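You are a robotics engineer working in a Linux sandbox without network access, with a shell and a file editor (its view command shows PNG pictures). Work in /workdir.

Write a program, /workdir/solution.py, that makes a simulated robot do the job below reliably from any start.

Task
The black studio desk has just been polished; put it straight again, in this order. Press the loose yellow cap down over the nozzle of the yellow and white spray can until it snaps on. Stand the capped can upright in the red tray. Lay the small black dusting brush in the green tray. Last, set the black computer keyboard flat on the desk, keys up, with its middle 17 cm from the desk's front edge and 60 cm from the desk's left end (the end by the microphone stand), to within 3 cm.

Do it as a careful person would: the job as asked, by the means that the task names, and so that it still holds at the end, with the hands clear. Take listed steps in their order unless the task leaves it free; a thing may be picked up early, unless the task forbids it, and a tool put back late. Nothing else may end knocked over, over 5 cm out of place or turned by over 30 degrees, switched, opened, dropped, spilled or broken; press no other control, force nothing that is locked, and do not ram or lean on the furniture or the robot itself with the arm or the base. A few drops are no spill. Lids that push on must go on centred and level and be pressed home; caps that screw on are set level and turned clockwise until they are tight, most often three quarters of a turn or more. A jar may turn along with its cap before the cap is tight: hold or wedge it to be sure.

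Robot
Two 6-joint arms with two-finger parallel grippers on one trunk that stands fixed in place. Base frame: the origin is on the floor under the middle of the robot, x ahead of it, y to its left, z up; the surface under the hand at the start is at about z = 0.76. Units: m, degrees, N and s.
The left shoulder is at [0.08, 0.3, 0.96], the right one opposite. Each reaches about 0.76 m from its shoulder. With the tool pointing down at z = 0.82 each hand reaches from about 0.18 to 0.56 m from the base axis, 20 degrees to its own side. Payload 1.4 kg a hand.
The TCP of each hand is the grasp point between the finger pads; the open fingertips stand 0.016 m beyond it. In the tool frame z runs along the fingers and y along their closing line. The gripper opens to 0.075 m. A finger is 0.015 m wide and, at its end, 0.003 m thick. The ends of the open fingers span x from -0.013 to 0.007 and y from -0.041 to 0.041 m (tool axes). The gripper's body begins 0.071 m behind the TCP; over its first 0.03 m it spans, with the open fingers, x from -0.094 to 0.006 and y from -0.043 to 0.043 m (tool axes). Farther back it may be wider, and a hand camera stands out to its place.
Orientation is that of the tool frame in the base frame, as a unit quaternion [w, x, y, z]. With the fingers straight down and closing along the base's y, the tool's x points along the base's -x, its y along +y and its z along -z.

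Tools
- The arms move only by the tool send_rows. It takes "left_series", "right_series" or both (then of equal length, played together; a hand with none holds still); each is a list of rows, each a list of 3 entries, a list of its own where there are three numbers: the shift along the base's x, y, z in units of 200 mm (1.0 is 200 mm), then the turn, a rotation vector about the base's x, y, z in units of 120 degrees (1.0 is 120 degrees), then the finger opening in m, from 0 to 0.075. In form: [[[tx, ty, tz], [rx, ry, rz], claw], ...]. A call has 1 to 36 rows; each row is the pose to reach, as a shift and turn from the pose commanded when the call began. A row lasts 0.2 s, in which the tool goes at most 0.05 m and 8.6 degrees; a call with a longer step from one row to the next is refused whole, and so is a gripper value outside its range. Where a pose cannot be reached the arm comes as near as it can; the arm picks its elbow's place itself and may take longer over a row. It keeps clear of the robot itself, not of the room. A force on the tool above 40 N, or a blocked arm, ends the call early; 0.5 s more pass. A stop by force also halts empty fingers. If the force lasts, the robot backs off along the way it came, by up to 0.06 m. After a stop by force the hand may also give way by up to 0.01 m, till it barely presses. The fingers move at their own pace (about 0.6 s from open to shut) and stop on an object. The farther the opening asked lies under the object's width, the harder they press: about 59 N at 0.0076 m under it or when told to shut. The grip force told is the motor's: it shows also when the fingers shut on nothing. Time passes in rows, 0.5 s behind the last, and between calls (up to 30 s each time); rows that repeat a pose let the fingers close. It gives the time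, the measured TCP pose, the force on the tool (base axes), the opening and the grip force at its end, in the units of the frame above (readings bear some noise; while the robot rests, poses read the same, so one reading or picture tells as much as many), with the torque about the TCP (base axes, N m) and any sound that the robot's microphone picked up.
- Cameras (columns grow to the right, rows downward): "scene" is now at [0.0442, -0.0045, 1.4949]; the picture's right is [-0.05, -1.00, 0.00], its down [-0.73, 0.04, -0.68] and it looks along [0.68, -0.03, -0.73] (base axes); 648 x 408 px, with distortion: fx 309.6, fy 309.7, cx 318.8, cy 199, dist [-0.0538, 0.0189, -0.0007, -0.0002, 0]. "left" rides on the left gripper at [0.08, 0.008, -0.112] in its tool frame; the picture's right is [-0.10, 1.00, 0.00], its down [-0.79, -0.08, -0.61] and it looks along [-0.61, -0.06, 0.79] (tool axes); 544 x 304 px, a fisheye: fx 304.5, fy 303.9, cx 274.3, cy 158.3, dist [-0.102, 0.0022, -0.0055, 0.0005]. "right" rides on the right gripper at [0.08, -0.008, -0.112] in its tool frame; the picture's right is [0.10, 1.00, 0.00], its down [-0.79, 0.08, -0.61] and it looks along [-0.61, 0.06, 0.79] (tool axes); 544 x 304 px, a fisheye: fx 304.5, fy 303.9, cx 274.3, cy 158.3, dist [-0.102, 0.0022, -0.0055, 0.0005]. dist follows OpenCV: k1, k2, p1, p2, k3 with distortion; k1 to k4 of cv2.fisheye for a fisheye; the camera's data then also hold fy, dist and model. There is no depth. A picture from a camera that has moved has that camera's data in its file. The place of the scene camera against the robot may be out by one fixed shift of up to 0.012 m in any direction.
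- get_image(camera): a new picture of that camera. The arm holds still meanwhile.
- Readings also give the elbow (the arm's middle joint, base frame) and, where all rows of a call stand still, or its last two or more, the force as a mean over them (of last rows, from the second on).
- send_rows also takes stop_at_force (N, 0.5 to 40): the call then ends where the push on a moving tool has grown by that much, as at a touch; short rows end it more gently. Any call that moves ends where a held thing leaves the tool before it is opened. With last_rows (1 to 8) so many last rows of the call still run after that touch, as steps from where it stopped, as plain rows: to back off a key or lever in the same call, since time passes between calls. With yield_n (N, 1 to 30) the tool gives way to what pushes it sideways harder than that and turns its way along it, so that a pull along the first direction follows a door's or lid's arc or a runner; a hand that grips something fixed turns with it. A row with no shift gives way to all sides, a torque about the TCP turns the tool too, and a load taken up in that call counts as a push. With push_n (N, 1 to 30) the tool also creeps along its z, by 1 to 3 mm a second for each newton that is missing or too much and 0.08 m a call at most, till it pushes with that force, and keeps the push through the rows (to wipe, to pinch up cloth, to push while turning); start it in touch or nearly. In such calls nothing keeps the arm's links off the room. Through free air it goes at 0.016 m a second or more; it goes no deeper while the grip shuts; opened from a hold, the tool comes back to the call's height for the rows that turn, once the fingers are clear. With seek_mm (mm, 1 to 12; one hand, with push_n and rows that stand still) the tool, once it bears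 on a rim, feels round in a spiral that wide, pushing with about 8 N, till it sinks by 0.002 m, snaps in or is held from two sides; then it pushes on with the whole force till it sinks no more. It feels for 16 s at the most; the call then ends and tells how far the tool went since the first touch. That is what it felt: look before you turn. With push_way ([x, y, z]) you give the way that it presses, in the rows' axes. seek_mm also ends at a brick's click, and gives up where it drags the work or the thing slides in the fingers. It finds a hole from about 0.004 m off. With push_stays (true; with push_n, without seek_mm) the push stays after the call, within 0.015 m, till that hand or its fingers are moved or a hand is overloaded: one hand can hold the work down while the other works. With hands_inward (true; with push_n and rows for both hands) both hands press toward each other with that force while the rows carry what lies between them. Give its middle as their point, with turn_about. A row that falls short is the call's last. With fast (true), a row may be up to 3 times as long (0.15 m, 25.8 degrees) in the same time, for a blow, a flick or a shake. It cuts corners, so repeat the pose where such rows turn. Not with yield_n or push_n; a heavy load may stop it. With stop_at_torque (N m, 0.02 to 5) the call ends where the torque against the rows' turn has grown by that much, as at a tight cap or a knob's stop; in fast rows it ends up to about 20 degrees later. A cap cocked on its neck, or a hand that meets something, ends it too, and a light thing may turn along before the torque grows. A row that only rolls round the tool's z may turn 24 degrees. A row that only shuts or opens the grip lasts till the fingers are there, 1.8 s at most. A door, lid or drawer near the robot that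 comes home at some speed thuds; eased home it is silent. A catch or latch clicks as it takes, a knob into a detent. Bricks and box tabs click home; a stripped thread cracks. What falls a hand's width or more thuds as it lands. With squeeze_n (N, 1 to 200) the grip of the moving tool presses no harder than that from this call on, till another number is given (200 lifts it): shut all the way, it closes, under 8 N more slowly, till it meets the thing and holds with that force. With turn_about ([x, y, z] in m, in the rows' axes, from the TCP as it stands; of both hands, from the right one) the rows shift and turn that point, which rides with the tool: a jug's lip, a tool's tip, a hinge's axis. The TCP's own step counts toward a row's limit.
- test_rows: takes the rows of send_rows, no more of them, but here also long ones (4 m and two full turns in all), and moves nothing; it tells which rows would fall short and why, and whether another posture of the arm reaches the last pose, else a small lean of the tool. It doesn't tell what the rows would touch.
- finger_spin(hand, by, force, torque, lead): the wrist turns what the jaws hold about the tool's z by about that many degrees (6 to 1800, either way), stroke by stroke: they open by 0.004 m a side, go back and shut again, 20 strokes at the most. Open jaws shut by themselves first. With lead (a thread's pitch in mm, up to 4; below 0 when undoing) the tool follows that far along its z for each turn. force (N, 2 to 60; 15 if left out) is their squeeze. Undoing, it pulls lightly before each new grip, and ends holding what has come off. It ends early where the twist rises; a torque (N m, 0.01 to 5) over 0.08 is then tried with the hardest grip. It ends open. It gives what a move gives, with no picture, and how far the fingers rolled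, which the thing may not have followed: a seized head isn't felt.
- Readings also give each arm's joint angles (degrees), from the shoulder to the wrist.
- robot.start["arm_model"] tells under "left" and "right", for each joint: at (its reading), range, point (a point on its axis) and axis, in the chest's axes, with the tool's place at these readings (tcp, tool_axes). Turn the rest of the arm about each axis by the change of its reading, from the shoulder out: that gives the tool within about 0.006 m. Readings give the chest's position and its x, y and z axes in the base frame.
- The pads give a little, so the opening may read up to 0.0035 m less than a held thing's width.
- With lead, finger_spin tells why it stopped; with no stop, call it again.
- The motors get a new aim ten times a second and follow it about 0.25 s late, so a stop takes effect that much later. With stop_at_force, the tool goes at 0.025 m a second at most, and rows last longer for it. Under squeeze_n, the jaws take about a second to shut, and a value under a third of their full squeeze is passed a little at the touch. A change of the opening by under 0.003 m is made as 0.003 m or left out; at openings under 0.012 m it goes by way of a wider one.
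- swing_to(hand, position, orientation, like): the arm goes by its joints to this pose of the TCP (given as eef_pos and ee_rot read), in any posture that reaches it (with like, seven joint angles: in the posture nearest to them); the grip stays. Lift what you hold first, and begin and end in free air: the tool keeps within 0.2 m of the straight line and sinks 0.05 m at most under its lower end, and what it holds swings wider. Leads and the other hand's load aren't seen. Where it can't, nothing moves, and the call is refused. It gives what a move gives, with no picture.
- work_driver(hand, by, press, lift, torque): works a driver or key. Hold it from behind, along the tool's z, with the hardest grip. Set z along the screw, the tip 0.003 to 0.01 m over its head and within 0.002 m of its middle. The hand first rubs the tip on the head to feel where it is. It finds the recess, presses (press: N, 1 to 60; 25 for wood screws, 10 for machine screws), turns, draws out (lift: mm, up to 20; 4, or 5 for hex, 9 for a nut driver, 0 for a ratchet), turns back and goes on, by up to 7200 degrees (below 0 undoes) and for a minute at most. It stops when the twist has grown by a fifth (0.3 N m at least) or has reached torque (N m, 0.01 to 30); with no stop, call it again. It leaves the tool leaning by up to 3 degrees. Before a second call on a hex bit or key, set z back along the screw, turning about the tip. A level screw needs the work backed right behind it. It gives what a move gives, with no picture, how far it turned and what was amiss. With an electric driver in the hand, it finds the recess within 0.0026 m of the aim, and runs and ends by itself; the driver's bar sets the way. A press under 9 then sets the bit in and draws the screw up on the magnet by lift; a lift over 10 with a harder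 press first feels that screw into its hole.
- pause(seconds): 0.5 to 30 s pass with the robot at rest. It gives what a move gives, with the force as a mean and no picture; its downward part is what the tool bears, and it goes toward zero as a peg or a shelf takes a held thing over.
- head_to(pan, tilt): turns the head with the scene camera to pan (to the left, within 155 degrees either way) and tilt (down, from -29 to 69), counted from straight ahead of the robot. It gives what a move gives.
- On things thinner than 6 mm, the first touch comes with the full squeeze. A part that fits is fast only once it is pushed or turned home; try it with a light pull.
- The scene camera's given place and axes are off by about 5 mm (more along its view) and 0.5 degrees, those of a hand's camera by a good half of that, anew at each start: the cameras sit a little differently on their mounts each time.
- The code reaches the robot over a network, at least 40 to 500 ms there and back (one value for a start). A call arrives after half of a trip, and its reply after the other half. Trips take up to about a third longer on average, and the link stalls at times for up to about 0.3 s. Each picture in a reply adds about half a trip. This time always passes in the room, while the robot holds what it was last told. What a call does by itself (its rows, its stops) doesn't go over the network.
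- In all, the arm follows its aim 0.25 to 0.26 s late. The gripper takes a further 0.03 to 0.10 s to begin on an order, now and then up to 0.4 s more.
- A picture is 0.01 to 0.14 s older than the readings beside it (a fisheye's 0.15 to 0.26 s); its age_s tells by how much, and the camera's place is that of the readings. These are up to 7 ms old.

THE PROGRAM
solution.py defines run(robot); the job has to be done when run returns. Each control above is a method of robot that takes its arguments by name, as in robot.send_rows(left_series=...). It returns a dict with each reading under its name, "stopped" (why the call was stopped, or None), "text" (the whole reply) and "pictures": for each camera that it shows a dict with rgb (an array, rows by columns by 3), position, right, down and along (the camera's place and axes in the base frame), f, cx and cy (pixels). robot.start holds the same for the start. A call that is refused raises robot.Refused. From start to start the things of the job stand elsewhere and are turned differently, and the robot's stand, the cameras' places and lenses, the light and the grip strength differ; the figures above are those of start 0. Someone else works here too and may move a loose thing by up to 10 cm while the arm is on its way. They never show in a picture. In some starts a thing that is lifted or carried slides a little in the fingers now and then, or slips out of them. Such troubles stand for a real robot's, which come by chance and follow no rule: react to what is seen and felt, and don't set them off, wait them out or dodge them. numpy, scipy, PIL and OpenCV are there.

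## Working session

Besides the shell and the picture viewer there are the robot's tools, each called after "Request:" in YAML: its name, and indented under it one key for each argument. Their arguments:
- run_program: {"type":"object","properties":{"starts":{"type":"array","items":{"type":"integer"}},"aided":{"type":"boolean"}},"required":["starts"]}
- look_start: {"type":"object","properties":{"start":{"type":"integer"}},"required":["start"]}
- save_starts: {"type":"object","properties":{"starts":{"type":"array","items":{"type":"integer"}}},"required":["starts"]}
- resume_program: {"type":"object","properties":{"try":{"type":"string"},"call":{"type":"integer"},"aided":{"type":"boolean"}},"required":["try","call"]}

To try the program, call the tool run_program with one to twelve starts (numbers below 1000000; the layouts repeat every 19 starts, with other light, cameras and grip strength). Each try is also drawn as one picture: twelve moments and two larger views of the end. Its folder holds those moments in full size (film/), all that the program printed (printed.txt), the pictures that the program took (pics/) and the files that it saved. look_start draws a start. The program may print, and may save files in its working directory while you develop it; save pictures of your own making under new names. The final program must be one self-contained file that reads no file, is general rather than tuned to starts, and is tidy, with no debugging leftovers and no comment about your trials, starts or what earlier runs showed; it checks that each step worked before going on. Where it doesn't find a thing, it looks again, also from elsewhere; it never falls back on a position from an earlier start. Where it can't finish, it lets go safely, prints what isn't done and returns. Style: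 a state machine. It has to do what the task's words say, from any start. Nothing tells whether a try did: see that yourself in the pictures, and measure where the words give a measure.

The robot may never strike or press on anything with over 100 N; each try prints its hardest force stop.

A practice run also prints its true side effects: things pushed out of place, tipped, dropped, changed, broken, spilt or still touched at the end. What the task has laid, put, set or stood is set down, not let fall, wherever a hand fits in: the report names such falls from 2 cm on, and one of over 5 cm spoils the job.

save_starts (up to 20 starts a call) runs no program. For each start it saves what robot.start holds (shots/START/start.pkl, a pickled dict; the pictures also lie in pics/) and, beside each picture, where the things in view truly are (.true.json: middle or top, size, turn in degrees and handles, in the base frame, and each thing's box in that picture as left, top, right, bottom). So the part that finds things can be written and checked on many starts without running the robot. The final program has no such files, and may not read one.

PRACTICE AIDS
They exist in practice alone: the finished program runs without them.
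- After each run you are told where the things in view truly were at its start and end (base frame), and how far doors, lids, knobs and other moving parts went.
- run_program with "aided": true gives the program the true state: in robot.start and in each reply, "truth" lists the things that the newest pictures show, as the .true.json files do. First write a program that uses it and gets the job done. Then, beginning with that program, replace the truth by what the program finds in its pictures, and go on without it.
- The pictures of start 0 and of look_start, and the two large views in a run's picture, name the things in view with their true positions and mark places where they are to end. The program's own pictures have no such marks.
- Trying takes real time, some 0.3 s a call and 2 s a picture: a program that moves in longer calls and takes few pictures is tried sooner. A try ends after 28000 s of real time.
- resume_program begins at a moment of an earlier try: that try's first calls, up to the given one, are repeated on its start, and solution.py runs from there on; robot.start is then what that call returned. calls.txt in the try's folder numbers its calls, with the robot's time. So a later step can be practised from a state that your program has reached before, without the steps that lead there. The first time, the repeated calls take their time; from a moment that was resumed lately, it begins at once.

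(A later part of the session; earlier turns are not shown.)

Request:
run_program:
  starts: [0,1,2,3,4,5,6,7,10,13,16,17]
  aided: true

```text
start 0: the program ran to its end; ended at 33 s after 24 calls; force stops 0; side effects: none; picture: runs/007_start0/film.png
truly, at the start (base frame, m): furniture polish can middle [0.547, -0.022, 0.857], turned 81.0 degrees; reject tray top [0.53, -0.13, 0.763], turned -90.0 degrees; dusting brush middle [0.413, -0.145, 0.777], turned -149.0 degrees; tested tray top [0.48, -0.25, 0.763], turned 0.0 degrees; computer keyboard middle [0.418, 0.46, 0.768], turned -91.0 degrees; studio desk middle [0.71, -0.522, 0.384], turned -90.0 degrees; keypad five key middle [0.406, 0.297, 0.784], slid to -0.0 (shut 0.0, open 0.004); keypad two key middle [0.387, 0.297, 0.784], slid to -0.0 (shut 0.0, open 0.004); keypad six key middle [0.405, 0.278, 0.784], slid to -0.0 (shut 0.0, open 0.004); keypad four key middle [0.406, 0.315, 0.784], slid to -0.0 (shut 0.0, open 0.004); keypad three key middle [0.387, 0.278, 0.784], slid to -0.0 (shut 0.0, open 0.004); keypad one key middle [0.387, 0.315, 0.784], slid to -0.0 (shut 0.0, open 0.004); keypad eight key middle [0.424, 0.296, 0.784], slid to -0.0 (shut 0.0, open 0.004); keypad zero key middle [0.368, 0.306, 0.784], slid to -0.0 (shut 0.0, open 0.004); keypad nine key middle [0.424, 0.278, 0.784], slid to -0.0 (shut 0.0, open 0.004); keypad seven key middle [0.425, 0.315, 0.784], slid to -0.0 (shut 0.0, open 0.004)
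truly, at the end (base frame, m): furniture polish can middle [0.547, -0.022, 0.857], turned 81.0 degrees; reject tray top [0.53, -0.13, 0.763], turned -90.0 degrees; dusting brush middle [0.413, -0.145, 0.777], turned -149.0 degrees; tested tray top [0.48, -0.25, 0.763], turned 0.0 degrees; computer keyboard middle [0.418, 0.46, 0.768], turned -91.0 degrees; studio desk middle [0.71, -0.522, 0.384], turned -90.0 degrees; lid middle [0.4, 0.0, 0.786], turned -90.0 degrees; tested tray middle [0.48, -0.25, 0.772], turned 0.0 degrees; reject tray middle [0.53, -0.13, 0.772], turned -90.0 degrees; keypad enter key middle [0.377, 0.26, 0.784], slid to -0.0 (shut 0.0, open 0.004); keypad plus key middle [0.414, 0.259, 0.784], slid to -0.0 (shut 0.0, open 0.004); keypad period key middle [0.368, 0.278, 0.784], slid to -0.0 (shut 0.0, open 0.004); keypad three key middle [0.387, 0.278, 0.784], slid to -0.0 (shut 0.0, open 0.004); charging plug middle [0.599, -0.153, 0.763], turned -100.0 degrees; keypad six key middle [0.405, 0.278, 0.784], slid to -0.0 (shut 0.0, open 0.004); keypad minus key middle [0.442, 0.259, 0.784], slid to -0.0 (shut 0.0, open 0.004)
truly, parts that move: keypad five key slides from 0 (shut) to 4 (open) mm: -0 at the start, -0 to -0 on the way, -0 at the end; keypad two key slides from 0 (shut) to 4 (open) mm: -0 at the start, -0 to -0 on the way, -0 at the end; keypad six key slides from 0 (shut) to 4 (open) mm: -0 at the start, -0 to -0 on the way, -0 at the end; keypad four key slides from 0 (shut) to 4 (open) mm: -0 at the start, -0 to -0 on the way, -0 at the end; keypad three key slides from 0 (shut) to 4 (open) mm: -0 at the start, -0 to -0 on the way, -0 at the end; keypad one key slides from 0 (shut) to 4 (open) mm: -0 at the start, -0 to -0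 on the way, -0 at the end; keypad eight key slides from 0 (shut) to 4 (open) mm: -0 at the start, -0 to -0 on the way, -0 at the end; keypad zero key slides from 0 (shut) to 4 (open) mm: -0 at the start, -0 to -0 on the way, -0 at the end

start 1: the program ran to its end; ended at 14 s after 8 calls; force stops 0; side effects: none; picture: runs/007_start1/film.png
truly, at the start (base frame, m): furniture polish can middle [0.481, -0.136, 0.857], turned 95.0 degrees; reject tray top [0.53, -0.23, 0.763], turned -90.0 degrees; dusting brush middle [0.336, -0.289, 0.777], turned -139.0 degrees; tested tray top [0.48, -0.35, 0.763], turned 0.0 degrees; computer keyboard middle [0.429, 0.331, 0.768], turned -91.0 degrees; studio desk middle [0.71, -0.622, 0.384], turned -90.0 degrees; right shift key middle [0.4, 0.287, 0.784], slid to -0.0 (shut 0.0, open 0.004); menu key middle [0.381, 0.297, 0.784], slid to -0.0 (shut 0.0, open 0.004); slash key middle [0.4, 0.322, 0.784], slid to -0.0 (shut 0.0, open 0.004); quote key middle [0.419, 0.312, 0.784], slid to -0.0 (shut 0.0, open 0.004); function key middle [0.381, 0.32, 0.784], slid to -0.0 (shut 0.0, open 0.004); enter key middle [0.418, 0.282, 0.784], slid to -0.0 (shut 0.0, open 0.004); right control key middle [0.381, 0.273, 0.784], slid to -0.0 (shut 0.0, open 0.004); semicolon key middle [0.419, 0.331, 0.784], slid to -0.0 (shut 0.0, open 0.004); close bracket key middle [0.437, 0.298, 0.784], slid to -0.0 (shut 0.0, open 0.004); period key middle [0.4, 0.341, 0.784], slid to -0.0 (shut 0.0, open 0.004)
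truly, at the end (base frame, m): furniture polish can middle [0.481, -0.136, 0.857], turned 95.0 degrees; reject tray top [0.53, -0.23, 0.763], turned -90.0 degrees; dusting brush middle [0.336, -0.289, 0.777], turned -139.0 degrees; tested tray top [0.48, -0.35, 0.763], turned 0.0 degrees; computer keyboard middle [0.429, 0.331, 0.768], turned -91.0 degrees; studio desk middle [0.71, -0.622, 0.384], turned -90.0 degrees; microfiber cloth middle [0.418, -0.552, 0.763], its own corners [[0.308, -0.459, 0.763], [0.324, -0.656, 0.763], [0.521, -0.641, 0.766], [0.506, -0.445, 0.763]], 100% lying open; tested tray middle [0.48, -0.35, 0.772], turned 0.0 degrees; control key middle [0.384, 0.53, 0.784], slid to -0.0 (shut 0.0, open 0.004); system key middle [0.384, 0.507, 0.784], slid to -0.0 (shut 0.0, open 0.004); alt key middle [0.384, 0.484, 0.784], slid to -0.0 (shut 0.0, open 0.004); wireless mouse middle [0.62, -0.4, 0.779], turned -90.0 degrees; metronome middle [0.599, -0.625, 0.86], turned -90.0 degrees; shift key middle [0.403, 0.521, 0.784], slid to -0.0 (shut 0.0, open 0.004); reject tray middle [0.53, -0.23, 0.772], turned -90.0 degrees; z key middle [0.402, 0.49, 0.784], slid to -0.0 (shut 0.0, open 0.004)
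truly, parts that move: right shift key slides from 0 (shut) to 4 (open) mm: -0 at the start, -0 to -0 on the way, -0 at the end; menu key slides from 0 (shut) to 4 (open) mm: -0 at the start, -0 to -0 on the way, -0 at the end; slash key slides from 0 (shut) to 4 (open) mm: -0 at the start, -0 to -0 on the way, -0 at the end; quote key slides from 0 (shut) to 4 (open) mm: -0 at the start, -0 to -0 on the way, -0 at the end; function key slides from 0 (shut) to 4 (open) mm: -0 at the start, -0 to -0 on the way, -0 at the end; enter key slides from 0 (shut) to 4 (open) mm: -0 at the start, -0 to -0 on the way, -0 at the end; right control key slides from 0 (shut) to 4 (open) mm: -0 at the start, -0 to -0 on the way, -0 at the end; semicolon key slides from 0 (shut) to 4 (open) mm: -0 at the start, -0 to -0 on the way, -0 at the end

start 2: the program ran to its end; ended at 12 s after 8 calls; force stops 0; side effects: none; picture: runs/007_start2/film.png
truly, at the start (base frame, m): furniture polish can middle [0.415, -0.179, 0.857], turned 170.0 degrees; reject tray top [0.53, -0.23, 0.763], turned -90.0 degrees; dusting brush middle [0.349, -0.367, 0.777], turned -175.0 degrees; tested tray top [0.48, -0.35, 0.763], turned 0.0 degrees; computer keyboard middle [0.384, 0.269, 0.768], turned -91.0 degrees; studio desk middle [0.71, -0.622, 0.384], turned -90.0 degrees; o key middle [0.393, 0.292, 0.784], slid to -0.0 (shut 0.0, open 0.004); nine key middle [0.412, 0.301, 0.784], slid to -0.0 (shut 0.0, open 0.004); i key middle [0.393, 0.311, 0.784], slid to -0.0 (shut 0.0, open 0.004); zero key middle [0.411, 0.283, 0.784], slid to -0.0 (shut 0.0, open 0.004); p key middle [0.393, 0.274, 0.784], slid to -0.0 (shut 0.0, open 0.004); k key middle [0.374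, 0.307, 0.784], slid to -0.0 (shut 0.0, open 0.004); eight key middle [0.412, 0.32, 0.784], slid to -0.0 (shut 0.0, open 0.004); l key middle [0.374, 0.288, 0.784], slid to -0.0 (shut 0.0, open 0.004); u key middle [0.393, 0.33, 0.784], slid to -0.0 (shut 0.0, open 0.004); minus key middle [0.411, 0.264, 0.784], slid to -0.0 (shut 0.0, open 0.004)
truly, at the end (base frame, m): furniture polish can middle [0.415, -0.179, 0.857], turned 170.0 degrees; reject tray top [0.53, -0.23, 0.763], turned -90.0 degrees; dusting brush middle [0.349, -0.367, 0.777], turned -175.0 degrees; tested tray top [0.48, -0.35, 0.763], turned 0.0 degrees; computer keyboard middle [0.384, 0.269, 0.768], turned -91.0 degrees; studio desk middle [0.71, -0.622, 0.384], turned -90.0 degrees; microfiber cloth middle [0.418, -0.552, 0.763], its own corners [[0.308, -0.459, 0.763], [0.324, -0.656, 0.763], [0.521, -0.641, 0.766], [0.506, -0.445, 0.763]], 100% lying open; tested tray middle [0.48, -0.35, 0.772], turned 0.0 degrees; control key middle [0.339, 0.468, 0.784], slid to -0.0 (shut 0.0, open 0.004); system key middle [0.339, 0.445, 0.784], slid to -0.0 (shut 0.0, open 0.004); alt key middle [0.339, 0.422, 0.784], slid to -0.0 (shut 0.0, open 0.004); shift key middle [0.358, 0.459, 0.784], slid to -0.0 (shut 0.0, open 0.004); z key middle [0.357, 0.428, 0.784], slid to -0.0 (shut 0.0, open 0.004); caps key middle [0.377, 0.463, 0.784], slid to -0.0 (shut 0.0, open 0.004); x key middle [0.357, 0.41, 0.784], slid to -0.0 (shut 0.0, open 0.004); a key middle [0.376, 0.437, 0.784], slid to -0.0 (shut 0.0, open 0.004)
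truly, parts that move: o key slides from 0 (shut) to 4 (open) mm: -0 at the start, -0 to -0 on the way, -0 at the end; nine key slides from 0 (shut) to 4 (open) mm: -0 at the start, -0 to -0 on the way, -0 at the end; i key slides from 0 (shut) to 4 (open) mm: -0 at the start, -0 to -0 on the way, -0 at the end; zero key slides from 0 (shut) to 4 (open) mm: -0 at the start, -0 to -0 on the way, -0 at the end; p key slides from 0 (shut) to 4 (open) mm: -0 at the start, -0 to -0 on the way, -0 at the end; k key slides from 0 (shut) to 4 (open) mm: -0 at the start, -0 to -0 on the way, -0 at the end; eight key slides from 0 (shut) to 4 (open) mm: -0 at the start, -0 to -0 on the way, -0 at the end; l key slides from 0 (shut) to 4 (open) mm: -0 at the start, -0 to -0 on the way, -0 at the end

start 3: the program ran to its end; ended at 11 s after 8 calls; force stops 0; side effects: none; picture: runs/007_start3/film.png
truly, at the start (base frame, m): furniture polish can middle [0.544, -0.053, 0.857], turned 57.0 degrees; reject tray top [0.58, -0.18, 0.763], turned -90.0 degrees; dusting brush middle [0.394, -0.326, 0.777], turned -93.0 degrees; tested tray top [0.53, -0.3, 0.763], turned 0.0 degrees; computer keyboard middle [0.483, 0.425, 0.768], turned -91.0 degrees; studio desk middle [0.76, -0.572, 0.384], turned -90.0 degrees; right key middle [0.434, 0.304, 0.784], slid to -0.0 (shut 0.0, open 0.004); down key middle [0.434, 0.323, 0.784], slid to -0.0 (shut 0.0, open 0.004); keypad zero key middle [0.433, 0.271, 0.784], slid to -0.0 (shut 0.0, open 0.004); left key middle [0.434, 0.342, 0.784], slid to -0.0 (shut 0.0, open 0.004); keypad one key middle [0.452, 0.28, 0.784], slid to -0.0 (shut 0.0, open 0.004); up key middle [0.453, 0.323, 0.784], slid to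 -0.0 (shut 0.0, open 0.004); keypad two key middle [0.452, 0.262, 0.784], slid to -0.0 (shut 0.0, open 0.004); keypad period key middle [0.433, 0.243, 0.784], slid to -0.0 (shut 0.0, open 0.004); keypad four key middle [0.471, 0.28, 0.784], slid to -0.0 (shut 0.0, open 0.004); right control key middle [0.435, 0.367, 0.784], slid to -0.0 (shut 0.0, open 0.004)
truly, at the end (base frame, m): furniture polish can middle [0.544, -0.053, 0.857], turned 57.0 degrees; reject tray top [0.58, -0.18, 0.763], turned -90.0 degrees; dusting brush middle [0.394, -0.326, 0.777], turned -93.0 degrees; tested tray top [0.53, -0.3, 0.763], turned 0.0 degrees; computer keyboard middle [0.483, 0.425, 0.768], turned -91.0 degrees; studio desk middle [0.76, -0.572, 0.384], turned -90.0 degrees; microfiber cloth middle [0.468, -0.502, 0.763], its own corners [[0.358, -0.409, 0.763], [0.374, -0.606, 0.763], [0.571, -0.591, 0.766], [0.556, -0.395, 0.763]], 100% lying open; tested tray middle [0.53, -0.3, 0.772], turned 0.0 degrees; metronome rod middle [0.61, -0.575, 0.877], turned to 0.0 degrees (shut 0.0, open 22.0); metronome middle [0.649, -0.575, 0.86], turned -90.0 degrees; alt key middle [0.438, 0.578, 0.784], slid to -0.0 (shut 0.0, open 0.004); system key middle [0.438, 0.601, 0.784], slid to -0.0 (shut 0.0, open 0.004); space bar middle [0.437, 0.507, 0.784], slid to -0.0 (shut 0.0, open 0.004); control key middle [0.438, 0.624, 0.784], slid to -0.0 (shut 0.0, open 0.004); wireless mouse middle [0.67, -0.35, 0.779], turned -90.0 degrees; c key middle [0.456, 0.547, 0.784], slid to -0.0 (shut 0.0, open 0.004)
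truly, parts that move: right key slides from 0 (shut) to 4 (open) mm: -0 at the start, -0 to -0 on the way, -0 at the end; down key slides from 0 (shut) to 4 (open) mm: -0 at the start, -0 to -0 on the way, -0 at the end; keypad zero key slides from 0 (shut) to 4 (open) mm: -0 at the start, -0 to -0 on the way, -0 at the end; left key slides from 0 (shut) to 4 (open) mm: -0 at the start, -0 to -0 on the way, -0 at the end; keypad one key slides from 0 (shut) to 4 (open) mm: -0 at the start, -0 to -0 on the way, -0 at the end; up key slides from 0 (shut) to 4 (open) mm: -0 at the start, -0 to -0 on the way, -0 at the end; keypad two key slides from 0 (shut) to 4 (open) mm: -0 at the start, -0 to -0 on the way, -0 at the end; keypad period key slides from 0 (shut) to 4 (open) mm: -0 at the start, -0 to -0 on the way, -0 at the end

start 4: the program ran to its end; ended at 12 s after 8 calls; force stops 0; side effects: none; picture: runs/007_start4/film.png
truly, at the start (base frame, m): furniture polish can middle [0.474, -0.115, 0.857], turned 51.0 degrees; reject tray top [0.48, -0.23, 0.763], turned -90.0 degrees; dusting brush middle [0.295, -0.258, 0.777], turned 131.0 degrees; tested tray top [0.43, -0.35, 0.763], turned 0.0 degrees; computer keyboard middle [0.393, 0.314, 0.768], turned -91.0 degrees; studio desk middle [0.66, -0.622, 0.384], turned -90.0 degrees; open bracket key middle [0.401, 0.3, 0.784], slid to -0.0 (shut 0.0, open 0.004); quote key middle [0.383, 0.295, 0.784], slid to -0.0 (shut 0.0, open 0.004); p key middle [0.402, 0.319, 0.784], slid to -0.0 (shut 0.0, open 0.004); semicolon key middle [0.383, 0.314, 0.784], slid to -0.0 (shut 0.0, open 0.004); close bracket key middle [0.401, 0.281, 0.784], slid to -0.0 (shut 0.0, open 0.004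); minus key middle [0.42, 0.309, 0.784], slid to -0.0 (shut 0.0, open 0.004); equals key middle [0.42, 0.29, 0.784], slid to -0.0 (shut 0.0, open 0.004); slash key middle [0.364, 0.305, 0.784], slid to -0.0 (shut 0.0, open 0.004); l key middle [0.383, 0.333, 0.784], slid to -0.0 (shut 0.0, open 0.004); zero key middle [0.42, 0.328, 0.784], slid to -0.0 (shut 0.0, open 0.004)
truly, at the end (base frame, m): furniture polish can middle [0.474, -0.115, 0.857], turned 51.0 degrees; reject tray top [0.48, -0.23, 0.763], turned -90.0 degrees; dusting brush middle [0.295, -0.258, 0.777], turned 131.0 degrees; tested tray top [0.43, -0.35, 0.763], turned 0.0 degrees; computer keyboard middle [0.393, 0.314, 0.768], turned -91.0 degrees; studio desk middle [0.66, -0.622, 0.384], turned -90.0 degrees; microfiber cloth middle [0.368, -0.552, 0.763], its own corners [[0.258, -0.459, 0.763], [0.274, -0.656, 0.763], [0.471, -0.641, 0.766], [0.456, -0.445, 0.763]], 100% lying open; tested tray middle [0.43, -0.35, 0.772], turned 0.0 degrees; metronome rod middle [0.51, -0.625, 0.877], turned to 0.0 degrees (shut 0.0, open 22.0); wireless mouse middle [0.57, -0.4, 0.779], turned -90.0 degrees; metronome middle [0.549, -0.625, 0.86], turned -90.0 degrees; control key middle [0.348, 0.513, 0.784], slid to -0.0 (shut 0.0, open 0.004); system key middle [0.348, 0.49, 0.784], slid to -0.0 (shut 0.0, open 0.004); alt key middle [0.348, 0.467, 0.784], slid to -0.0 (shut 0.0, open 0.004); reject tray middle [0.48, -0.23, 0.772], turned -90.0 degrees; shift key middle [0.367, 0.504, 0.784], slid to -0.0 (shut 0.0, open 0.004)
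truly, parts that move: open bracket key slides from 0 (shut) to 4 (open) mm: -0 at the start, -0 to -0 on the way, -0 at the end; quote key slides from 0 (shut) to 4 (open) mm: -0 at the start, -0 to -0 on the way, -0 at the end; p key slides from 0 (shut) to 4 (open) mm: -0 at the start, -0 to -0 on the way, -0 at the end; semicolon key slides from 0 (shut) to 4 (open) mm: -0 at the start, -0 to -0 on the way, -0 at the end; close bracket key slides from 0 (shut) to 4 (open) mm: -0 at the start, -0 to -0 on the way, -0 at the end; minus key slides from 0 (shut) to 4 (open) mm: -0 at the start, -0 to -0 on the way, -0 at the end; equals key slides from 0 (shut) to 4 (open) mm: -0 at the start, -0 to -0 on the way, -0 at the end; slash key slides from 0 (shut) to 4 (open) mm: -0 at the start, -0 to -0 on the way, -0 at the end

start 5: the program ran to its end; ended at 12 s after 8 calls; force stops 0; side effects: none; picture: runs/007_start5/film.png
truly, at the start (base frame, m): furniture polish can middle [0.489, -0.066, 0.857], turned 153.0 degrees; reject tray top [0.48, -0.18, 0.763], turned -90.0 degrees; dusting brush middle [0.334, -0.142, 0.777], turned -29.0 degrees; tested tray top [0.43, -0.3, 0.763], turned 0.0 degrees; computer keyboard middle [0.406, 0.415, 0.768], turned -91.0 degrees; studio desk middle [0.66, -0.572, 0.384], turned -90.0 degrees; page down key middle [0.413, 0.293, 0.784], slid to -0.0 (shut 0.0, open 0.004); end key middle [0.413, 0.312, 0.784], slid to -0.0 (shut 0.0, open 0.004); up key middle [0.376, 0.313, 0.784], slid to -0.0 (shut 0.0, open 0.004); keypad four key middle [0.394, 0.27, 0.784], slid to -0.0 (shut 0.0, open 0.004); keypad seven key middle [0.413, 0.27, 0.784], slid to -0.0 (shut 0.0, open 0.004); page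 up key middle [0.432, 0.293, 0.784], slid to -0.0 (shut 0.0, open 0.004); delete key middle [0.413, 0.331, 0.784], slid to -0.0 (shut 0.0, open 0.004); home key middle [0.432, 0.312, 0.784], slid to -0.0 (shut 0.0, open 0.004); keypad one key middle [0.375, 0.27, 0.784], slid to -0.0 (shut 0.0, open 0.004); right key middle [0.357, 0.294, 0.784], slid to -0.0 (shut 0.0, open 0.004)
truly, at the end (base frame, m): furniture polish can middle [0.489, -0.066, 0.857], turned 153.0 degrees; reject tray top [0.48, -0.18, 0.763], turned -90.0 degrees; dusting brush middle [0.334, -0.142, 0.777], turned -29.0 degrees; tested tray top [0.43, -0.3, 0.763], turned 0.0 degrees; computer keyboard middle [0.406, 0.415, 0.768], turned -91.0 degrees; studio desk middle [0.66, -0.572, 0.384], turned -90.0 degrees; microfiber cloth middle [0.368, -0.502, 0.763], its own corners [[0.258, -0.409, 0.763], [0.274, -0.606, 0.763], [0.471, -0.591, 0.766], [0.456, -0.395, 0.763]], 100% lying open; metronome rod middle [0.51, -0.575, 0.877], turned to 0.0 degrees (shut 0.0, open 22.0); tested tray middle [0.43, -0.3, 0.772], turned 0.0 degrees; metronome middle [0.549, -0.575, 0.86], turned -90.0 degrees; alt key middle [0.361, 0.568, 0.784], slid to -0.0 (shut 0.0, open 0.004); space bar middle [0.36, 0.497, 0.784], slid to -0.0 (shut 0.0, open 0.004); system key middle [0.361, 0.591, 0.784], slid to -0.0 (shut 0.0, open 0.004); wireless mouse middle [0.57, -0.35, 0.779], turned -90.0 degrees; control key middle [0.361, 0.614, 0.784], slid to -0.0 (shut 0.0, open 0.004); c key middle [0.379, 0.537, 0.784], slid to -0.0 (shut 0.0, open 0.004)
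truly, parts that move: page down key slides from 0 (shut) to 4 (open) mm: -0 at the start, -0 to -0 on the way, -0 at the end; end key slides from 0 (shut) to 4 (open) mm: -0 at the start, -0 to -0 on the way, -0 at the end; up key slides from 0 (shut) to 4 (open) mm: -0 at the start, -0 to -0 on the way, -0 at the end; keypad four key slides from 0 (shut) to 4 (open) mm: -0 at the start, -0 to -0 on the way, -0 at the end; keypad seven key slides from 0 (shut) to 4 (open) mm: -0 at the start, -0 to -0 on the way, -0 at the end; page up key slides from 0 (shut) to 4 (open) mm: -0 at the start, -0 to -0 on the way, -0 at the end; delete key slides from 0 (shut) to 4 (open) mm: -0 at the start, -0 to -0 on the way, -0 at the end; home key slides from 0 (shut) to 4 (open) mm: -0 at the start, -0 to -0 on the way, -0 at the end

start 6: the program ran to its end; ended at 11 s after 8 calls; force stops 0; side effects: none; picture: runs/007_start6/film.png
truly, at the start (base frame, m): furniture polish can middle [0.503, -0.048, 0.857], turned -139.0 degrees; reject tray top [0.48, -0.18, 0.763], turned -90.0 degrees; dusting brush middle [0.316, -0.153, 0.777], turned 160.0 degrees; tested tray top [0.43, -0.3, 0.763], turned 0.0 degrees; computer keyboard middle [0.319, 0.378, 0.768], turned -91.0 degrees; studio desk middle [0.66, -0.572, 0.384], turned -90.0 degrees; print key middle [0.37, 0.293, 0.784], slid to -0.0 (shut 0.0, open 0.004); f twelve key middle [0.37, 0.317, 0.784], slid to -0.0 (shut 0.0, open 0.004); scroll key middle [0.37, 0.274, 0.784], slid to -0.0 (shut 0.0, open 0.004); f eleven key middle [0.37, 0.335, 0.784], slid to -0.0 (shut 0.0, open 0.004); pause key middle [0.369, 0.256, 0.784], slid to -0.0 (shut 0.0, open 0.004); insert key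 middle [0.345, 0.293, 0.784], slid to -0.0 (shut 0.0, open 0.004); home key middle [0.345, 0.275, 0.784], slid to -0.0 (shut 0.0, open 0.004); backspace key middle [0.346, 0.326, 0.784], slid to -0.0 (shut 0.0, open 0.004); f ten key middle [0.371, 0.354, 0.784], slid to -0.0 (shut 0.0, open 0.004); page up key middle [0.345, 0.256, 0.784], slid to -0.0 (shut 0.0, open 0.004)
truly, at the end (base frame, m): furniture polish can middle [0.503, -0.048, 0.857], turned -139.0 degrees; reject tray top [0.48, -0.18, 0.763], turned -90.0 degrees; dusting brush middle [0.316, -0.153, 0.777], turned 160.0 degrees; tested tray top [0.43, -0.3, 0.763], turned 0.0 degrees; computer keyboard middle [0.319, 0.378, 0.768], turned -91.0 degrees; studio desk middle [0.66, -0.572, 0.384], turned -90.0 degrees; microfiber cloth middle [0.368, -0.502, 0.763], its own corners [[0.258, -0.409, 0.763], [0.274, -0.606, 0.763], [0.471, -0.591, 0.766], [0.456, -0.395, 0.763]], 100% lying open; metronome rod middle [0.51, -0.575, 0.877], turned to 0.0 degrees (shut 0.0, open 22.0); tested tray middle [0.43, -0.3, 0.772], turned 0.0 degrees; system key middle [0.274, 0.554, 0.784], slid to -0.0 (shut 0.0, open 0.004); control key middle [0.274, 0.577, 0.784], slid to -0.0 (shut 0.0, open 0.004); alt key middle [0.274, 0.531, 0.784], slid to -0.0 (shut 0.0, open 0.004); shift key middle [0.293, 0.568, 0.784], slid to -0.0 (shut 0.0, open 0.004); z key middle [0.292, 0.537, 0.784], slid to -0.0 (shut 0.0, open 0.004); x key middle [0.292, 0.519, 0.784], slid to -0.0 (shut 0.0, open 0.004); space bar middle [0.273, 0.46, 0.784], slid to -0.0 (shut 0.0, open 0.004)
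truly, parts that move: print key slides from 0 (shut) to 4 (open) mm: -0 at the start, -0 to -0 on the way, -0 at the end; f twelve key slides from 0 (shut) to 4 (open) mm: -0 at the start, -0 to -0 on the way, -0 at the end; scroll key slides from 0 (shut) to 4 (open) mm: -0 at the start, -0 to -0 on the way, -0 at the end; f eleven key slides from 0 (shut) to 4 (open) mm: -0 at the start, -0 to -0 on the way, -0 at the end; pause key slides from 0 (shut) to 4 (open) mm: -0 at the start, -0 to -0 on the way, -0 at the end; insert key slides from 0 (shut) to 4 (open) mm: -0 at the start, -0 to -0 on the way, -0 at the end; home key slides from 0 (shut) to 4 (open) mm: -0 at the start, -0 to -0 on the way, -0 at the end; backspace key slides from 0 (shut) to 4 (open) mm: -0 at the start, -0 to -0 on the way, -0 at the end

start 7: the program ran to its end; ended at 11 s after 8 calls; force stops 0; side effects: none; picture: runs/007_start7/film.png
truly, at the start (base frame, m): furniture polish can middle [0.551, -0.072, 0.857], turned 21.0 degrees; reject tray top [0.58, -0.23, 0.763], turned -90.0 degrees; dusting brush middle [0.423, -0.168, 0.777], turned -172.0 degrees; tested tray top [0.53, -0.35, 0.763], turned 0.0 degrees; computer keyboard middle [0.534, 0.359, 0.768], turned -91.0 degrees; studio desk middle [0.76, -0.622, 0.384], turned -90.0 degrees; right control key middle [0.486, 0.301, 0.784], slid to -0.0 (shut 0.0, open 0.004); menu key middle [0.486, 0.325, 0.784], slid to -0.0 (shut 0.0, open 0.004); left key middle [0.485, 0.276, 0.784], slid to -0.0 (shut 0.0, open 0.004); down key middle [0.485, 0.257, 0.784], slid to -0.0 (shut 0.0, open 0.004); function key middle [0.486, 0.348, 0.784], slid to -0.0 (shut 0.0, open 0.004); right key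 middle [0.485, 0.238, 0.784], slid to -0.0 (shut 0.0, open 0.004); right shift key middle [0.505, 0.315, 0.784], slid to -0.0 (shut 0.0, open 0.004); right alt key middle [0.487, 0.371, 0.784], slid to -0.0 (shut 0.0, open 0.004); up key middle [0.504, 0.257, 0.784], slid to -0.0 (shut 0.0, open 0.004); slash key middle [0.505, 0.35, 0.784], slid to -0.0 (shut 0.0, open 0.004)
truly, at the end (base frame, m): furniture polish can middle [0.551, -0.072, 0.857], turned 21.0 degrees; reject tray top [0.58, -0.23, 0.763], turned -90.0 degrees; dusting brush middle [0.423, -0.168, 0.777], turned -172.0 degrees; tested tray top [0.53, -0.35, 0.763], turned 0.0 degrees; computer keyboard middle [0.534, 0.359, 0.768], turned -91.0 degrees; studio desk middle [0.76, -0.622, 0.384], turned -90.0 degrees; microfiber cloth middle [0.468, -0.552, 0.763], its own corners [[0.358, -0.459, 0.763], [0.374, -0.656, 0.763], [0.571, -0.641, 0.766], [0.556, -0.445, 0.763]], 100% lying open; tested tray middle [0.53, -0.35, 0.772], turned 0.0 degrees; metronome rod middle [0.61, -0.625, 0.877], turned to 0.0 degrees (shut 0.0, open 22.0); metronome middle [0.649, -0.625, 0.86], turned -90.0 degrees; reject tray middle [0.58, -0.23, 0.772], turned -90.0 degrees; wireless mouse middle [0.67, -0.4, 0.779], turned -90.0 degrees; lid middle [0.45, -0.1, 0.786], turned -90.0 degrees; pop filter middle [0.319, 0.903, 1.114], turned to 0.0 degrees (shut 0.0, open 50.0); charging plug middle [0.649, -0.253, 0.763], turned -100.0 degrees
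truly, parts that move: right control key slides from 0 (shut) to 4 (open) mm: -0 at the start, -0 to -0 on the way, -0 at the end; menu key slides from 0 (shut) to 4 (open) mm: -0 at the start, -0 to -0 on the way, -0 at the end; left key slides from 0 (shut) to 4 (open) mm: -0 at the start, -0 to -0 on the way, -0 at the end; down key slides from 0 (shut) to 4 (open) mm: -0 at the start, -0 to -0 on the way, -0 at the end; function key slides from 0 (shut) to 4 (open) mm: -0 at the start, -0 to -0 on the way, -0 at the end; right key slides from 0 (shut) to 4 (open) mm: -0 at the start, -0 to -0 on the way, -0 at the end; right shift key slides from 0 (shut) to 4 (open) mm: -0 at the start, -0 to -0 on the way, -0 at the end; right alt key slides from 0 (shut) to 4 (open) mm: -0 at the start, -0 to -0 on the way, -0 at the end

start 10: the program ran to its end; ended at 12 s after 8 calls; force stops 0; side effects: none; picture: runs/007_start10/film.png
truly, at the start (base frame, m): furniture polish can middle [0.433, -0.151, 0.857], turned -131.0 degrees; reject tray top [0.53, -0.18, 0.763], turned -90.0 degrees; dusting brush middle [0.352, -0.282, 0.777], turned -157.0 degrees; tested tray top [0.48, -0.3, 0.763], turned 0.0 degrees; computer keyboard middle [0.355, 0.22, 0.768], turned -91.0 degrees; studio desk middle [0.71, -0.572, 0.384], turned -90.0 degrees; f five key middle [0.408, 0.299, 0.784], slid to -0.0 (shut 0.0, open 0.004); six key middle [0.384, 0.308, 0.784], slid to -0.0 (shut 0.0, open 0.004); seven key middle [0.383, 0.29, 0.784], slid to -0.0 (shut 0.0, open 0.004); f six key middle [0.408, 0.28, 0.784], slid to -0.0 (shut 0.0, open 0.004); f four key middle [0.408, 0.327, 0.784], slid to -0.0 (shut 0.0, open 0.004); five key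 middle [0.384, 0.327, 0.784], slid to -0.0 (shut 0.0, open 0.004); eight key middle [0.383, 0.271, 0.784], slid to -0.0 (shut 0.0, open 0.004); y key middle [0.365, 0.299, 0.784], slid to -0.0 (shut 0.0, open 0.004); t key middle [0.365, 0.318, 0.784], slid to -0.0 (shut 0.0, open 0.004); u key middle [0.364, 0.281, 0.784], slid to -0.0 (shut 0.0, open 0.004)
truly, at the end (base frame, m): furniture polish can middle [0.433, -0.151, 0.857], turned -131.0 degrees; reject tray top [0.53, -0.18, 0.763], turned -90.0 degrees; dusting brush middle [0.352, -0.282, 0.777], turned -157.0 degrees; tested tray top [0.48, -0.3, 0.763], turned 0.0 degrees; computer keyboard middle [0.355, 0.22, 0.768], turned -91.0 degrees; studio desk middle [0.71, -0.572, 0.384], turned -90.0 degrees; microfiber cloth middle [0.418, -0.502, 0.763], its own corners [[0.308, -0.409, 0.763], [0.324, -0.606, 0.763], [0.521, -0.591, 0.766], [0.506, -0.395, 0.763]], 100% lying open; metronome rod middle [0.56, -0.575, 0.877], turned to 0.0 degrees (shut 0.0, open 22.0); tested tray middle [0.48, -0.3, 0.772], turned 0.0 degrees; control key middle [0.31, 0.419, 0.784], slid to -0.0 (shut 0.0, open 0.004); system key middle [0.31, 0.396, 0.784], slid to -0.0 (shut 0.0, open 0.004); shift key middle [0.329, 0.41, 0.784], slid to -0.0 (shut 0.0, open 0.004); metronome middle [0.599, -0.575, 0.86], turned -90.0 degrees; alt key middle [0.31, 0.373, 0.784], slid to -0.0 (shut 0.0, open 0.004); caps key middle [0.348, 0.414, 0.784], slid to -0.0 (shut 0.0, open 0.004); z key middle [0.328, 0.379, 0.784], slid to -0.0 (shut 0.0, open 0.004)
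truly, parts that move: f five key slides from 0 (shut) to 4 (open) mm: -0 at the start, -0 to -0 on the way, -0 at the end; six key slides from 0 (shut) to 4 (open) mm: -0 at the start, -0 to -0 on the way, -0 at the end; seven key slides from 0 (shut) to 4 (open) mm: -0 at the start, -0 to -0 on the way, -0 at the end; f six key slides from 0 (shut) to 4 (open) mm: -0 at the start, -0 to -0 on the way, -0 at the end; f four key slides from 0 (shut) to 4 (open) mm: -0 at the start, -0 to -0 on the way, -0 at the end; five key slides from 0 (shut) to 4 (open) mm: -0 at the start, -0 to -0 on the way, -0 at the end; eight key slides from 0 (shut) to 4 (open) mm: -0 at the start, -0 to -0 on the way, -0 at the end; y key slides from 0 (shut) to 4 (open) mm: -0 at the start, -0 to -0 on the way, -0 at the end

start 13: the program ran to its end; ended at 12 s after 8 calls; force stops 0; side effects: none; picture: runs/007_start13/film.png
truly, at the start (base frame, m): furniture polish can middle [0.514, -0.046, 0.857], turned 69.0 degrees; reject tray top [0.53, -0.23, 0.763], turned -90.0 degrees; dusting brush middle [0.334, -0.192, 0.777], turned 89.0 degrees; tested tray top [0.48, -0.35, 0.763], turned 0.0 degrees; computer keyboard middle [0.379, 0.208, 0.768], turned -91.0 degrees; studio desk middle [0.71, -0.622, 0.384], turned -90.0 degrees; t key middle [0.389, 0.306, 0.784], slid to -0.0 (shut 0.0, open 0.004); six key middle [0.408, 0.296, 0.784], slid to -0.0 (shut 0.0, open 0.004); y key middle [0.389, 0.287, 0.784], slid to -0.0 (shut 0.0, open 0.004); five key middle [0.408, 0.315, 0.784], slid to -0.0 (shut 0.0, open 0.004); r key middle [0.389, 0.325, 0.784], slid to -0.0 (shut 0.0, open 0.004); seven key middle [0.407, 0.278, 0.784], slid to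 -0.0 (shut 0.0, open 0.004); g key middle [0.37, 0.302, 0.784], slid to -0.0 (shut 0.0, open 0.004); f key middle [0.37, 0.32, 0.784], slid to -0.0 (shut 0.0, open 0.004); h key middle [0.37, 0.283, 0.784], slid to -0.0 (shut 0.0, open 0.004); four key middle [0.408, 0.334, 0.784], slid to -0.0 (shut 0.0, open 0.004)
truly, at the end (base frame, m): furniture polish can middle [0.514, -0.046, 0.857], turned 69.0 degrees; reject tray top [0.53, -0.23, 0.763], turned -90.0 degrees; dusting brush middle [0.334, -0.192, 0.777], turned 89.0 degrees; tested tray top [0.48, -0.35, 0.763], turned 0.0 degrees; computer keyboard middle [0.379, 0.208, 0.768], turned -91.0 degrees; studio desk middle [0.71, -0.622, 0.384], turned -90.0 degrees; microfiber cloth middle [0.418, -0.552, 0.763], its own corners [[0.308, -0.459, 0.763], [0.324, -0.656, 0.763], [0.521, -0.641, 0.766], [0.506, -0.445, 0.763]], 100% lying open; tested tray middle [0.48, -0.35, 0.772], turned 0.0 degrees; control key middle [0.334, 0.407, 0.784], slid to -0.0 (shut 0.0, open 0.004); system key middle [0.334, 0.384, 0.784], slid to -0.0 (shut 0.0, open 0.004); wireless mouse middle [0.62, -0.4, 0.779], turned -90.0 degrees; reject tray middle [0.53, -0.23, 0.772], turned -90.0 degrees; shift key middle [0.353, 0.398, 0.784], slid to -0.0 (shut 0.0, open 0.004); metronome middle [0.599, -0.625, 0.86], turned -90.0 degrees; alt key middle [0.334, 0.361, 0.784], slid to -0.0 (shut 0.0, open 0.004); caps key middle [0.372, 0.402, 0.784], slid to -0.0 (shut 0.0, open 0.004)
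truly, parts that move: t key slides from 0 (shut) to 4 (open) mm: -0 at the start, -0 to -0 on the way, -0 at the end; six key slides from 0 (shut) to 4 (open) mm: -0 at the start, -0 to -0 on the way, -0 at the end; y key slides from 0 (shut) to 4 (open) mm: -0 at the start, -0 to -0 on the way, -0 at the end; five key slides from 0 (shut) to 4 (open) mm: -0 at the start, -0 to -0 on the way, -0 at the end; r key slides from 0 (shut) to 4 (open) mm: -0 at the start, -0 to -0 on the way, -0 at the end; seven key slides from 0 (shut) to 4 (open) mm: -0 at the start, -0 to -0 on the way, -0 at the end; g key slides from 0 (shut) to 4 (open) mm: -0 at the start, -0 to -0 on the way, -0 at the end; f key slides from 0 (shut) to 4 (open) mm: -0 at the start, -0 to -0 on the way, -0 at the end

start 16: the program ran to its end; ended at 13 s after 8 calls; force stops 0; side effects: none; picture: runs/007_start16/film.png
truly, at the start (base frame, m): furniture polish can middle [0.456, 0.004, 0.857], turned 148.0 degrees; reject tray top [0.48, -0.13, 0.763], turned -90.0 degrees; dusting brush middle [0.368, -0.14, 0.777], turned -173.0 degrees; tested tray top [0.43, -0.25, 0.763], turned 0.0 degrees; computer keyboard middle [0.352, 0.474, 0.768], turned -91.0 degrees; studio desk middle [0.66, -0.522, 0.384], turned -90.0 degrees; keypad star key middle [0.377, 0.291, 0.784], slid to -0.0 (shut 0.0, open 0.004); keypad slash key middle [0.377, 0.31, 0.784], slid to -0.0 (shut 0.0, open 0.004); keypad minus key middle [0.376, 0.273, 0.784], slid to -0.0 (shut 0.0, open 0.004); num key middle [0.377, 0.329, 0.784], slid to -0.0 (shut 0.0, open 0.004); keypad nine key middle [0.358, 0.292, 0.784], slid to -0.0 (shut 0.0, open 0.004); keypad eight key middle [0.358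, 0.31, 0.784], slid to -0.0 (shut 0.0, open 0.004); keypad seven key middle [0.359, 0.329, 0.784], slid to -0.0 (shut 0.0, open 0.004); pause key middle [0.402, 0.352, 0.784], slid to -0.0 (shut 0.0, open 0.004); keypad plus key middle [0.348, 0.273, 0.784], slid to -0.0 (shut 0.0, open 0.004); page up key middle [0.378, 0.352, 0.784], slid to -0.0 (shut 0.0, open 0.004)
truly, at the end (base frame, m): furniture polish can middle [0.456, 0.004, 0.857], turned 148.0 degrees; reject tray top [0.48, -0.13, 0.763], turned -90.0 degrees; dusting brush middle [0.368, -0.14, 0.777], turned -173.0 degrees; tested tray top [0.43, -0.25, 0.763], turned 0.0 degrees; computer keyboard middle [0.352, 0.474, 0.768], turned -91.0 degrees; studio desk middle [0.66, -0.522, 0.384], turned -90.0 degrees; microfiber cloth middle [0.368, -0.452, 0.763], its own corners [[0.258, -0.359, 0.763], [0.274, -0.556, 0.763], [0.471, -0.541, 0.766], [0.456, -0.345, 0.763]], 100% lying open; metronome weight middle [0.51, -0.525, 0.902], slid to 0.04 (shut 0.0, open 0.075); metronome rod middle [0.51, -0.525, 0.877], turned to 0.0 degrees (shut 0.0, open 22.0); metronome middle [0.549, -0.525, 0.86], turned -90.0 degrees; space bar middle [0.306, 0.556, 0.784], slid to -0.0 (shut 0.0, open 0.004); right alt key middle [0.305, 0.486, 0.784], slid to -0.0 (shut 0.0, open 0.004); alt key middle [0.307, 0.627, 0.784], slid to -0.0 (shut 0.0, open 0.004); function key middle [0.304, 0.463, 0.784], slid to -0.0 (shut 0.0, open 0.004); n key middle [0.324, 0.54, 0.784], slid to -0.0 (shut 0.0, open 0.004); b key middle [0.324, 0.559, 0.784], slid to -0.0 (shut 0.0, open 0.004)
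truly, parts that move: keypad star key slides from 0 (shut) to 4 (open) mm: -0 at the start, -0 to -0 on the way, -0 at the end; keypad slash key slides from 0 (shut) to 4 (open) mm: -0 at the start, -0 to -0 on the way, -0 at the end; keypad minus key slides from 0 (shut) to 4 (open) mm: -0 at the start, -0 to -0 on the way, -0 at the end; num key slides from 0 (shut) to 4 (open) mm: -0 at the start, -0 to -0 on the way, -0 at the end; keypad nine key slides from 0 (shut) to 4 (open) mm: -0 at the start, -0 to -0 on the way, -0 at the end; keypad eight key slides from 0 (shut) to 4 (open) mm: -0 at the start, -0 to -0 on the way, -0 at the end; keypad seven key slides from 0 (shut) to 4 (open) mm: -0 at the start, -0 to -0 on the way, -0 at the end; pause key slides from 0 (shut) to 4 (open) mm: -0 at the start, -0 to -0 on the way, -0 at the end

start 17: the program ran to its end; ended at 11 s after 8 calls; force stops 0; side effects: none; picture: runs/007_start17/film.png
truly, at the start (base frame, m): furniture polish can middle [0.529, 0.002, 0.857], turned -163.0 degrees; reject tray top [0.58, -0.18, 0.763], turned -90.0 degrees; dusting brush middle [0.487, -0.17, 0.777], turned -86.0 degrees; tested tray top [0.53, -0.3, 0.763], turned 0.0 degrees; computer keyboard middle [0.471, 0.355, 0.768], turned -91.0 degrees; studio desk middle [0.76, -0.572, 0.384], turned -90.0 degrees; right control key middle [0.423, 0.297, 0.784], slid to -0.0 (shut 0.0, open 0.004); menu key middle [0.423, 0.321, 0.784], slid to -0.0 (shut 0.0, open 0.004); left key middle [0.422, 0.272, 0.784], slid to -0.0 (shut 0.0, open 0.004); right shift key middle [0.442, 0.311, 0.784], slid to -0.0 (shut 0.0, open 0.004); down key middle [0.422, 0.253, 0.784], slid to -0.0 (shut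 0.0, open 0.004); function key middle [0.423, 0.344, 0.784], slid to -0.0 (shut 0.0, open 0.004); up key middle [0.441, 0.253, 0.784], slid to -0.0 (shut 0.0, open 0.004); enter key middle [0.46, 0.306, 0.784], slid to -0.0 (shut 0.0, open 0.004); slash key middle [0.442, 0.346, 0.784], slid to -0.0 (shut 0.0, open 0.004); right key middle [0.422, 0.234, 0.784], slid to -0.0 (shut 0.0, open 0.004)
truly, at the end (base frame, m): furniture polish can middle [0.529, 0.002, 0.857], turned -163.0 degrees; reject tray top [0.58, -0.18, 0.763], turned -90.0 degrees; dusting brush middle [0.487, -0.17, 0.777], turned -86.0 degrees; tested tray top [0.53, -0.3, 0.763], turned 0.0 degrees; computer keyboard middle [0.471, 0.355, 0.768], turned -91.0 degrees; studio desk middle [0.76, -0.572, 0.384], turned -90.0 degrees; microfiber cloth middle [0.468, -0.502, 0.763], its own corners [[0.358, -0.409, 0.763], [0.374, -0.606, 0.763], [0.571, -0.591, 0.766], [0.556, -0.395, 0.763]], 100% lying open; metronome rod middle [0.61, -0.575, 0.877], turned to 0.0 degrees (shut 0.0, open 22.0); tested tray middle [0.53, -0.3, 0.772], turned 0.0 degrees; metronome middle [0.649, -0.575, 0.86], turned -90.0 degrees; control key middle [0.426, 0.554, 0.784], slid to -0.0 (shut 0.0, open 0.004); system key middle [0.426, 0.531, 0.784], slid to -0.0 (shut 0.0, open 0.004); alt key middle [0.426, 0.508, 0.784], slid to -0.0 (shut 0.0, open 0.004); shift key middle [0.445, 0.545, 0.784], slid to -0.0 (shut 0.0, open 0.004); space bar middle [0.425, 0.437, 0.784], slid to -0.0 (shut 0.0, open 0.004); z key middle [0.444, 0.514, 0.784], slid to -0.0 (shut 0.0, open 0.004)
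truly, parts that move: right control key slides from 0 (shut) to 4 (open) mm: -0 at the start, -0 to -0 on the way, -0 at the end; menu key slides from 0 (shut) to 4 (open) mm: -0 at the start, -0 to -0 on the way, -0 at the end; left key slides from 0 (shut) to 4 (open) mm: -0 at the start, -0 to -0 on the way, -0 at the end; right shift key slides from 0 (shut) to 4 (open) mm: -0 at the start, -0 to -0 on the way, -0 at the end; down key slides from 0 (shut) to 4 (open) mm: -0 at the start, -0 to -0 on the way, -0 at the end; function key slides from 0 (shut) to 4 (open) mm: -0 at the start, -0 to -0 on the way, -0 at the end; up key slides from 0 (shut) to 4 (open) mm: -0 at the start, -0 to -0 on the way, -0 at the end; enter key slides from 0 (shut) to 4 (open) mm: -0 at the start, -0 to -0 on the way, -0 at the end
```

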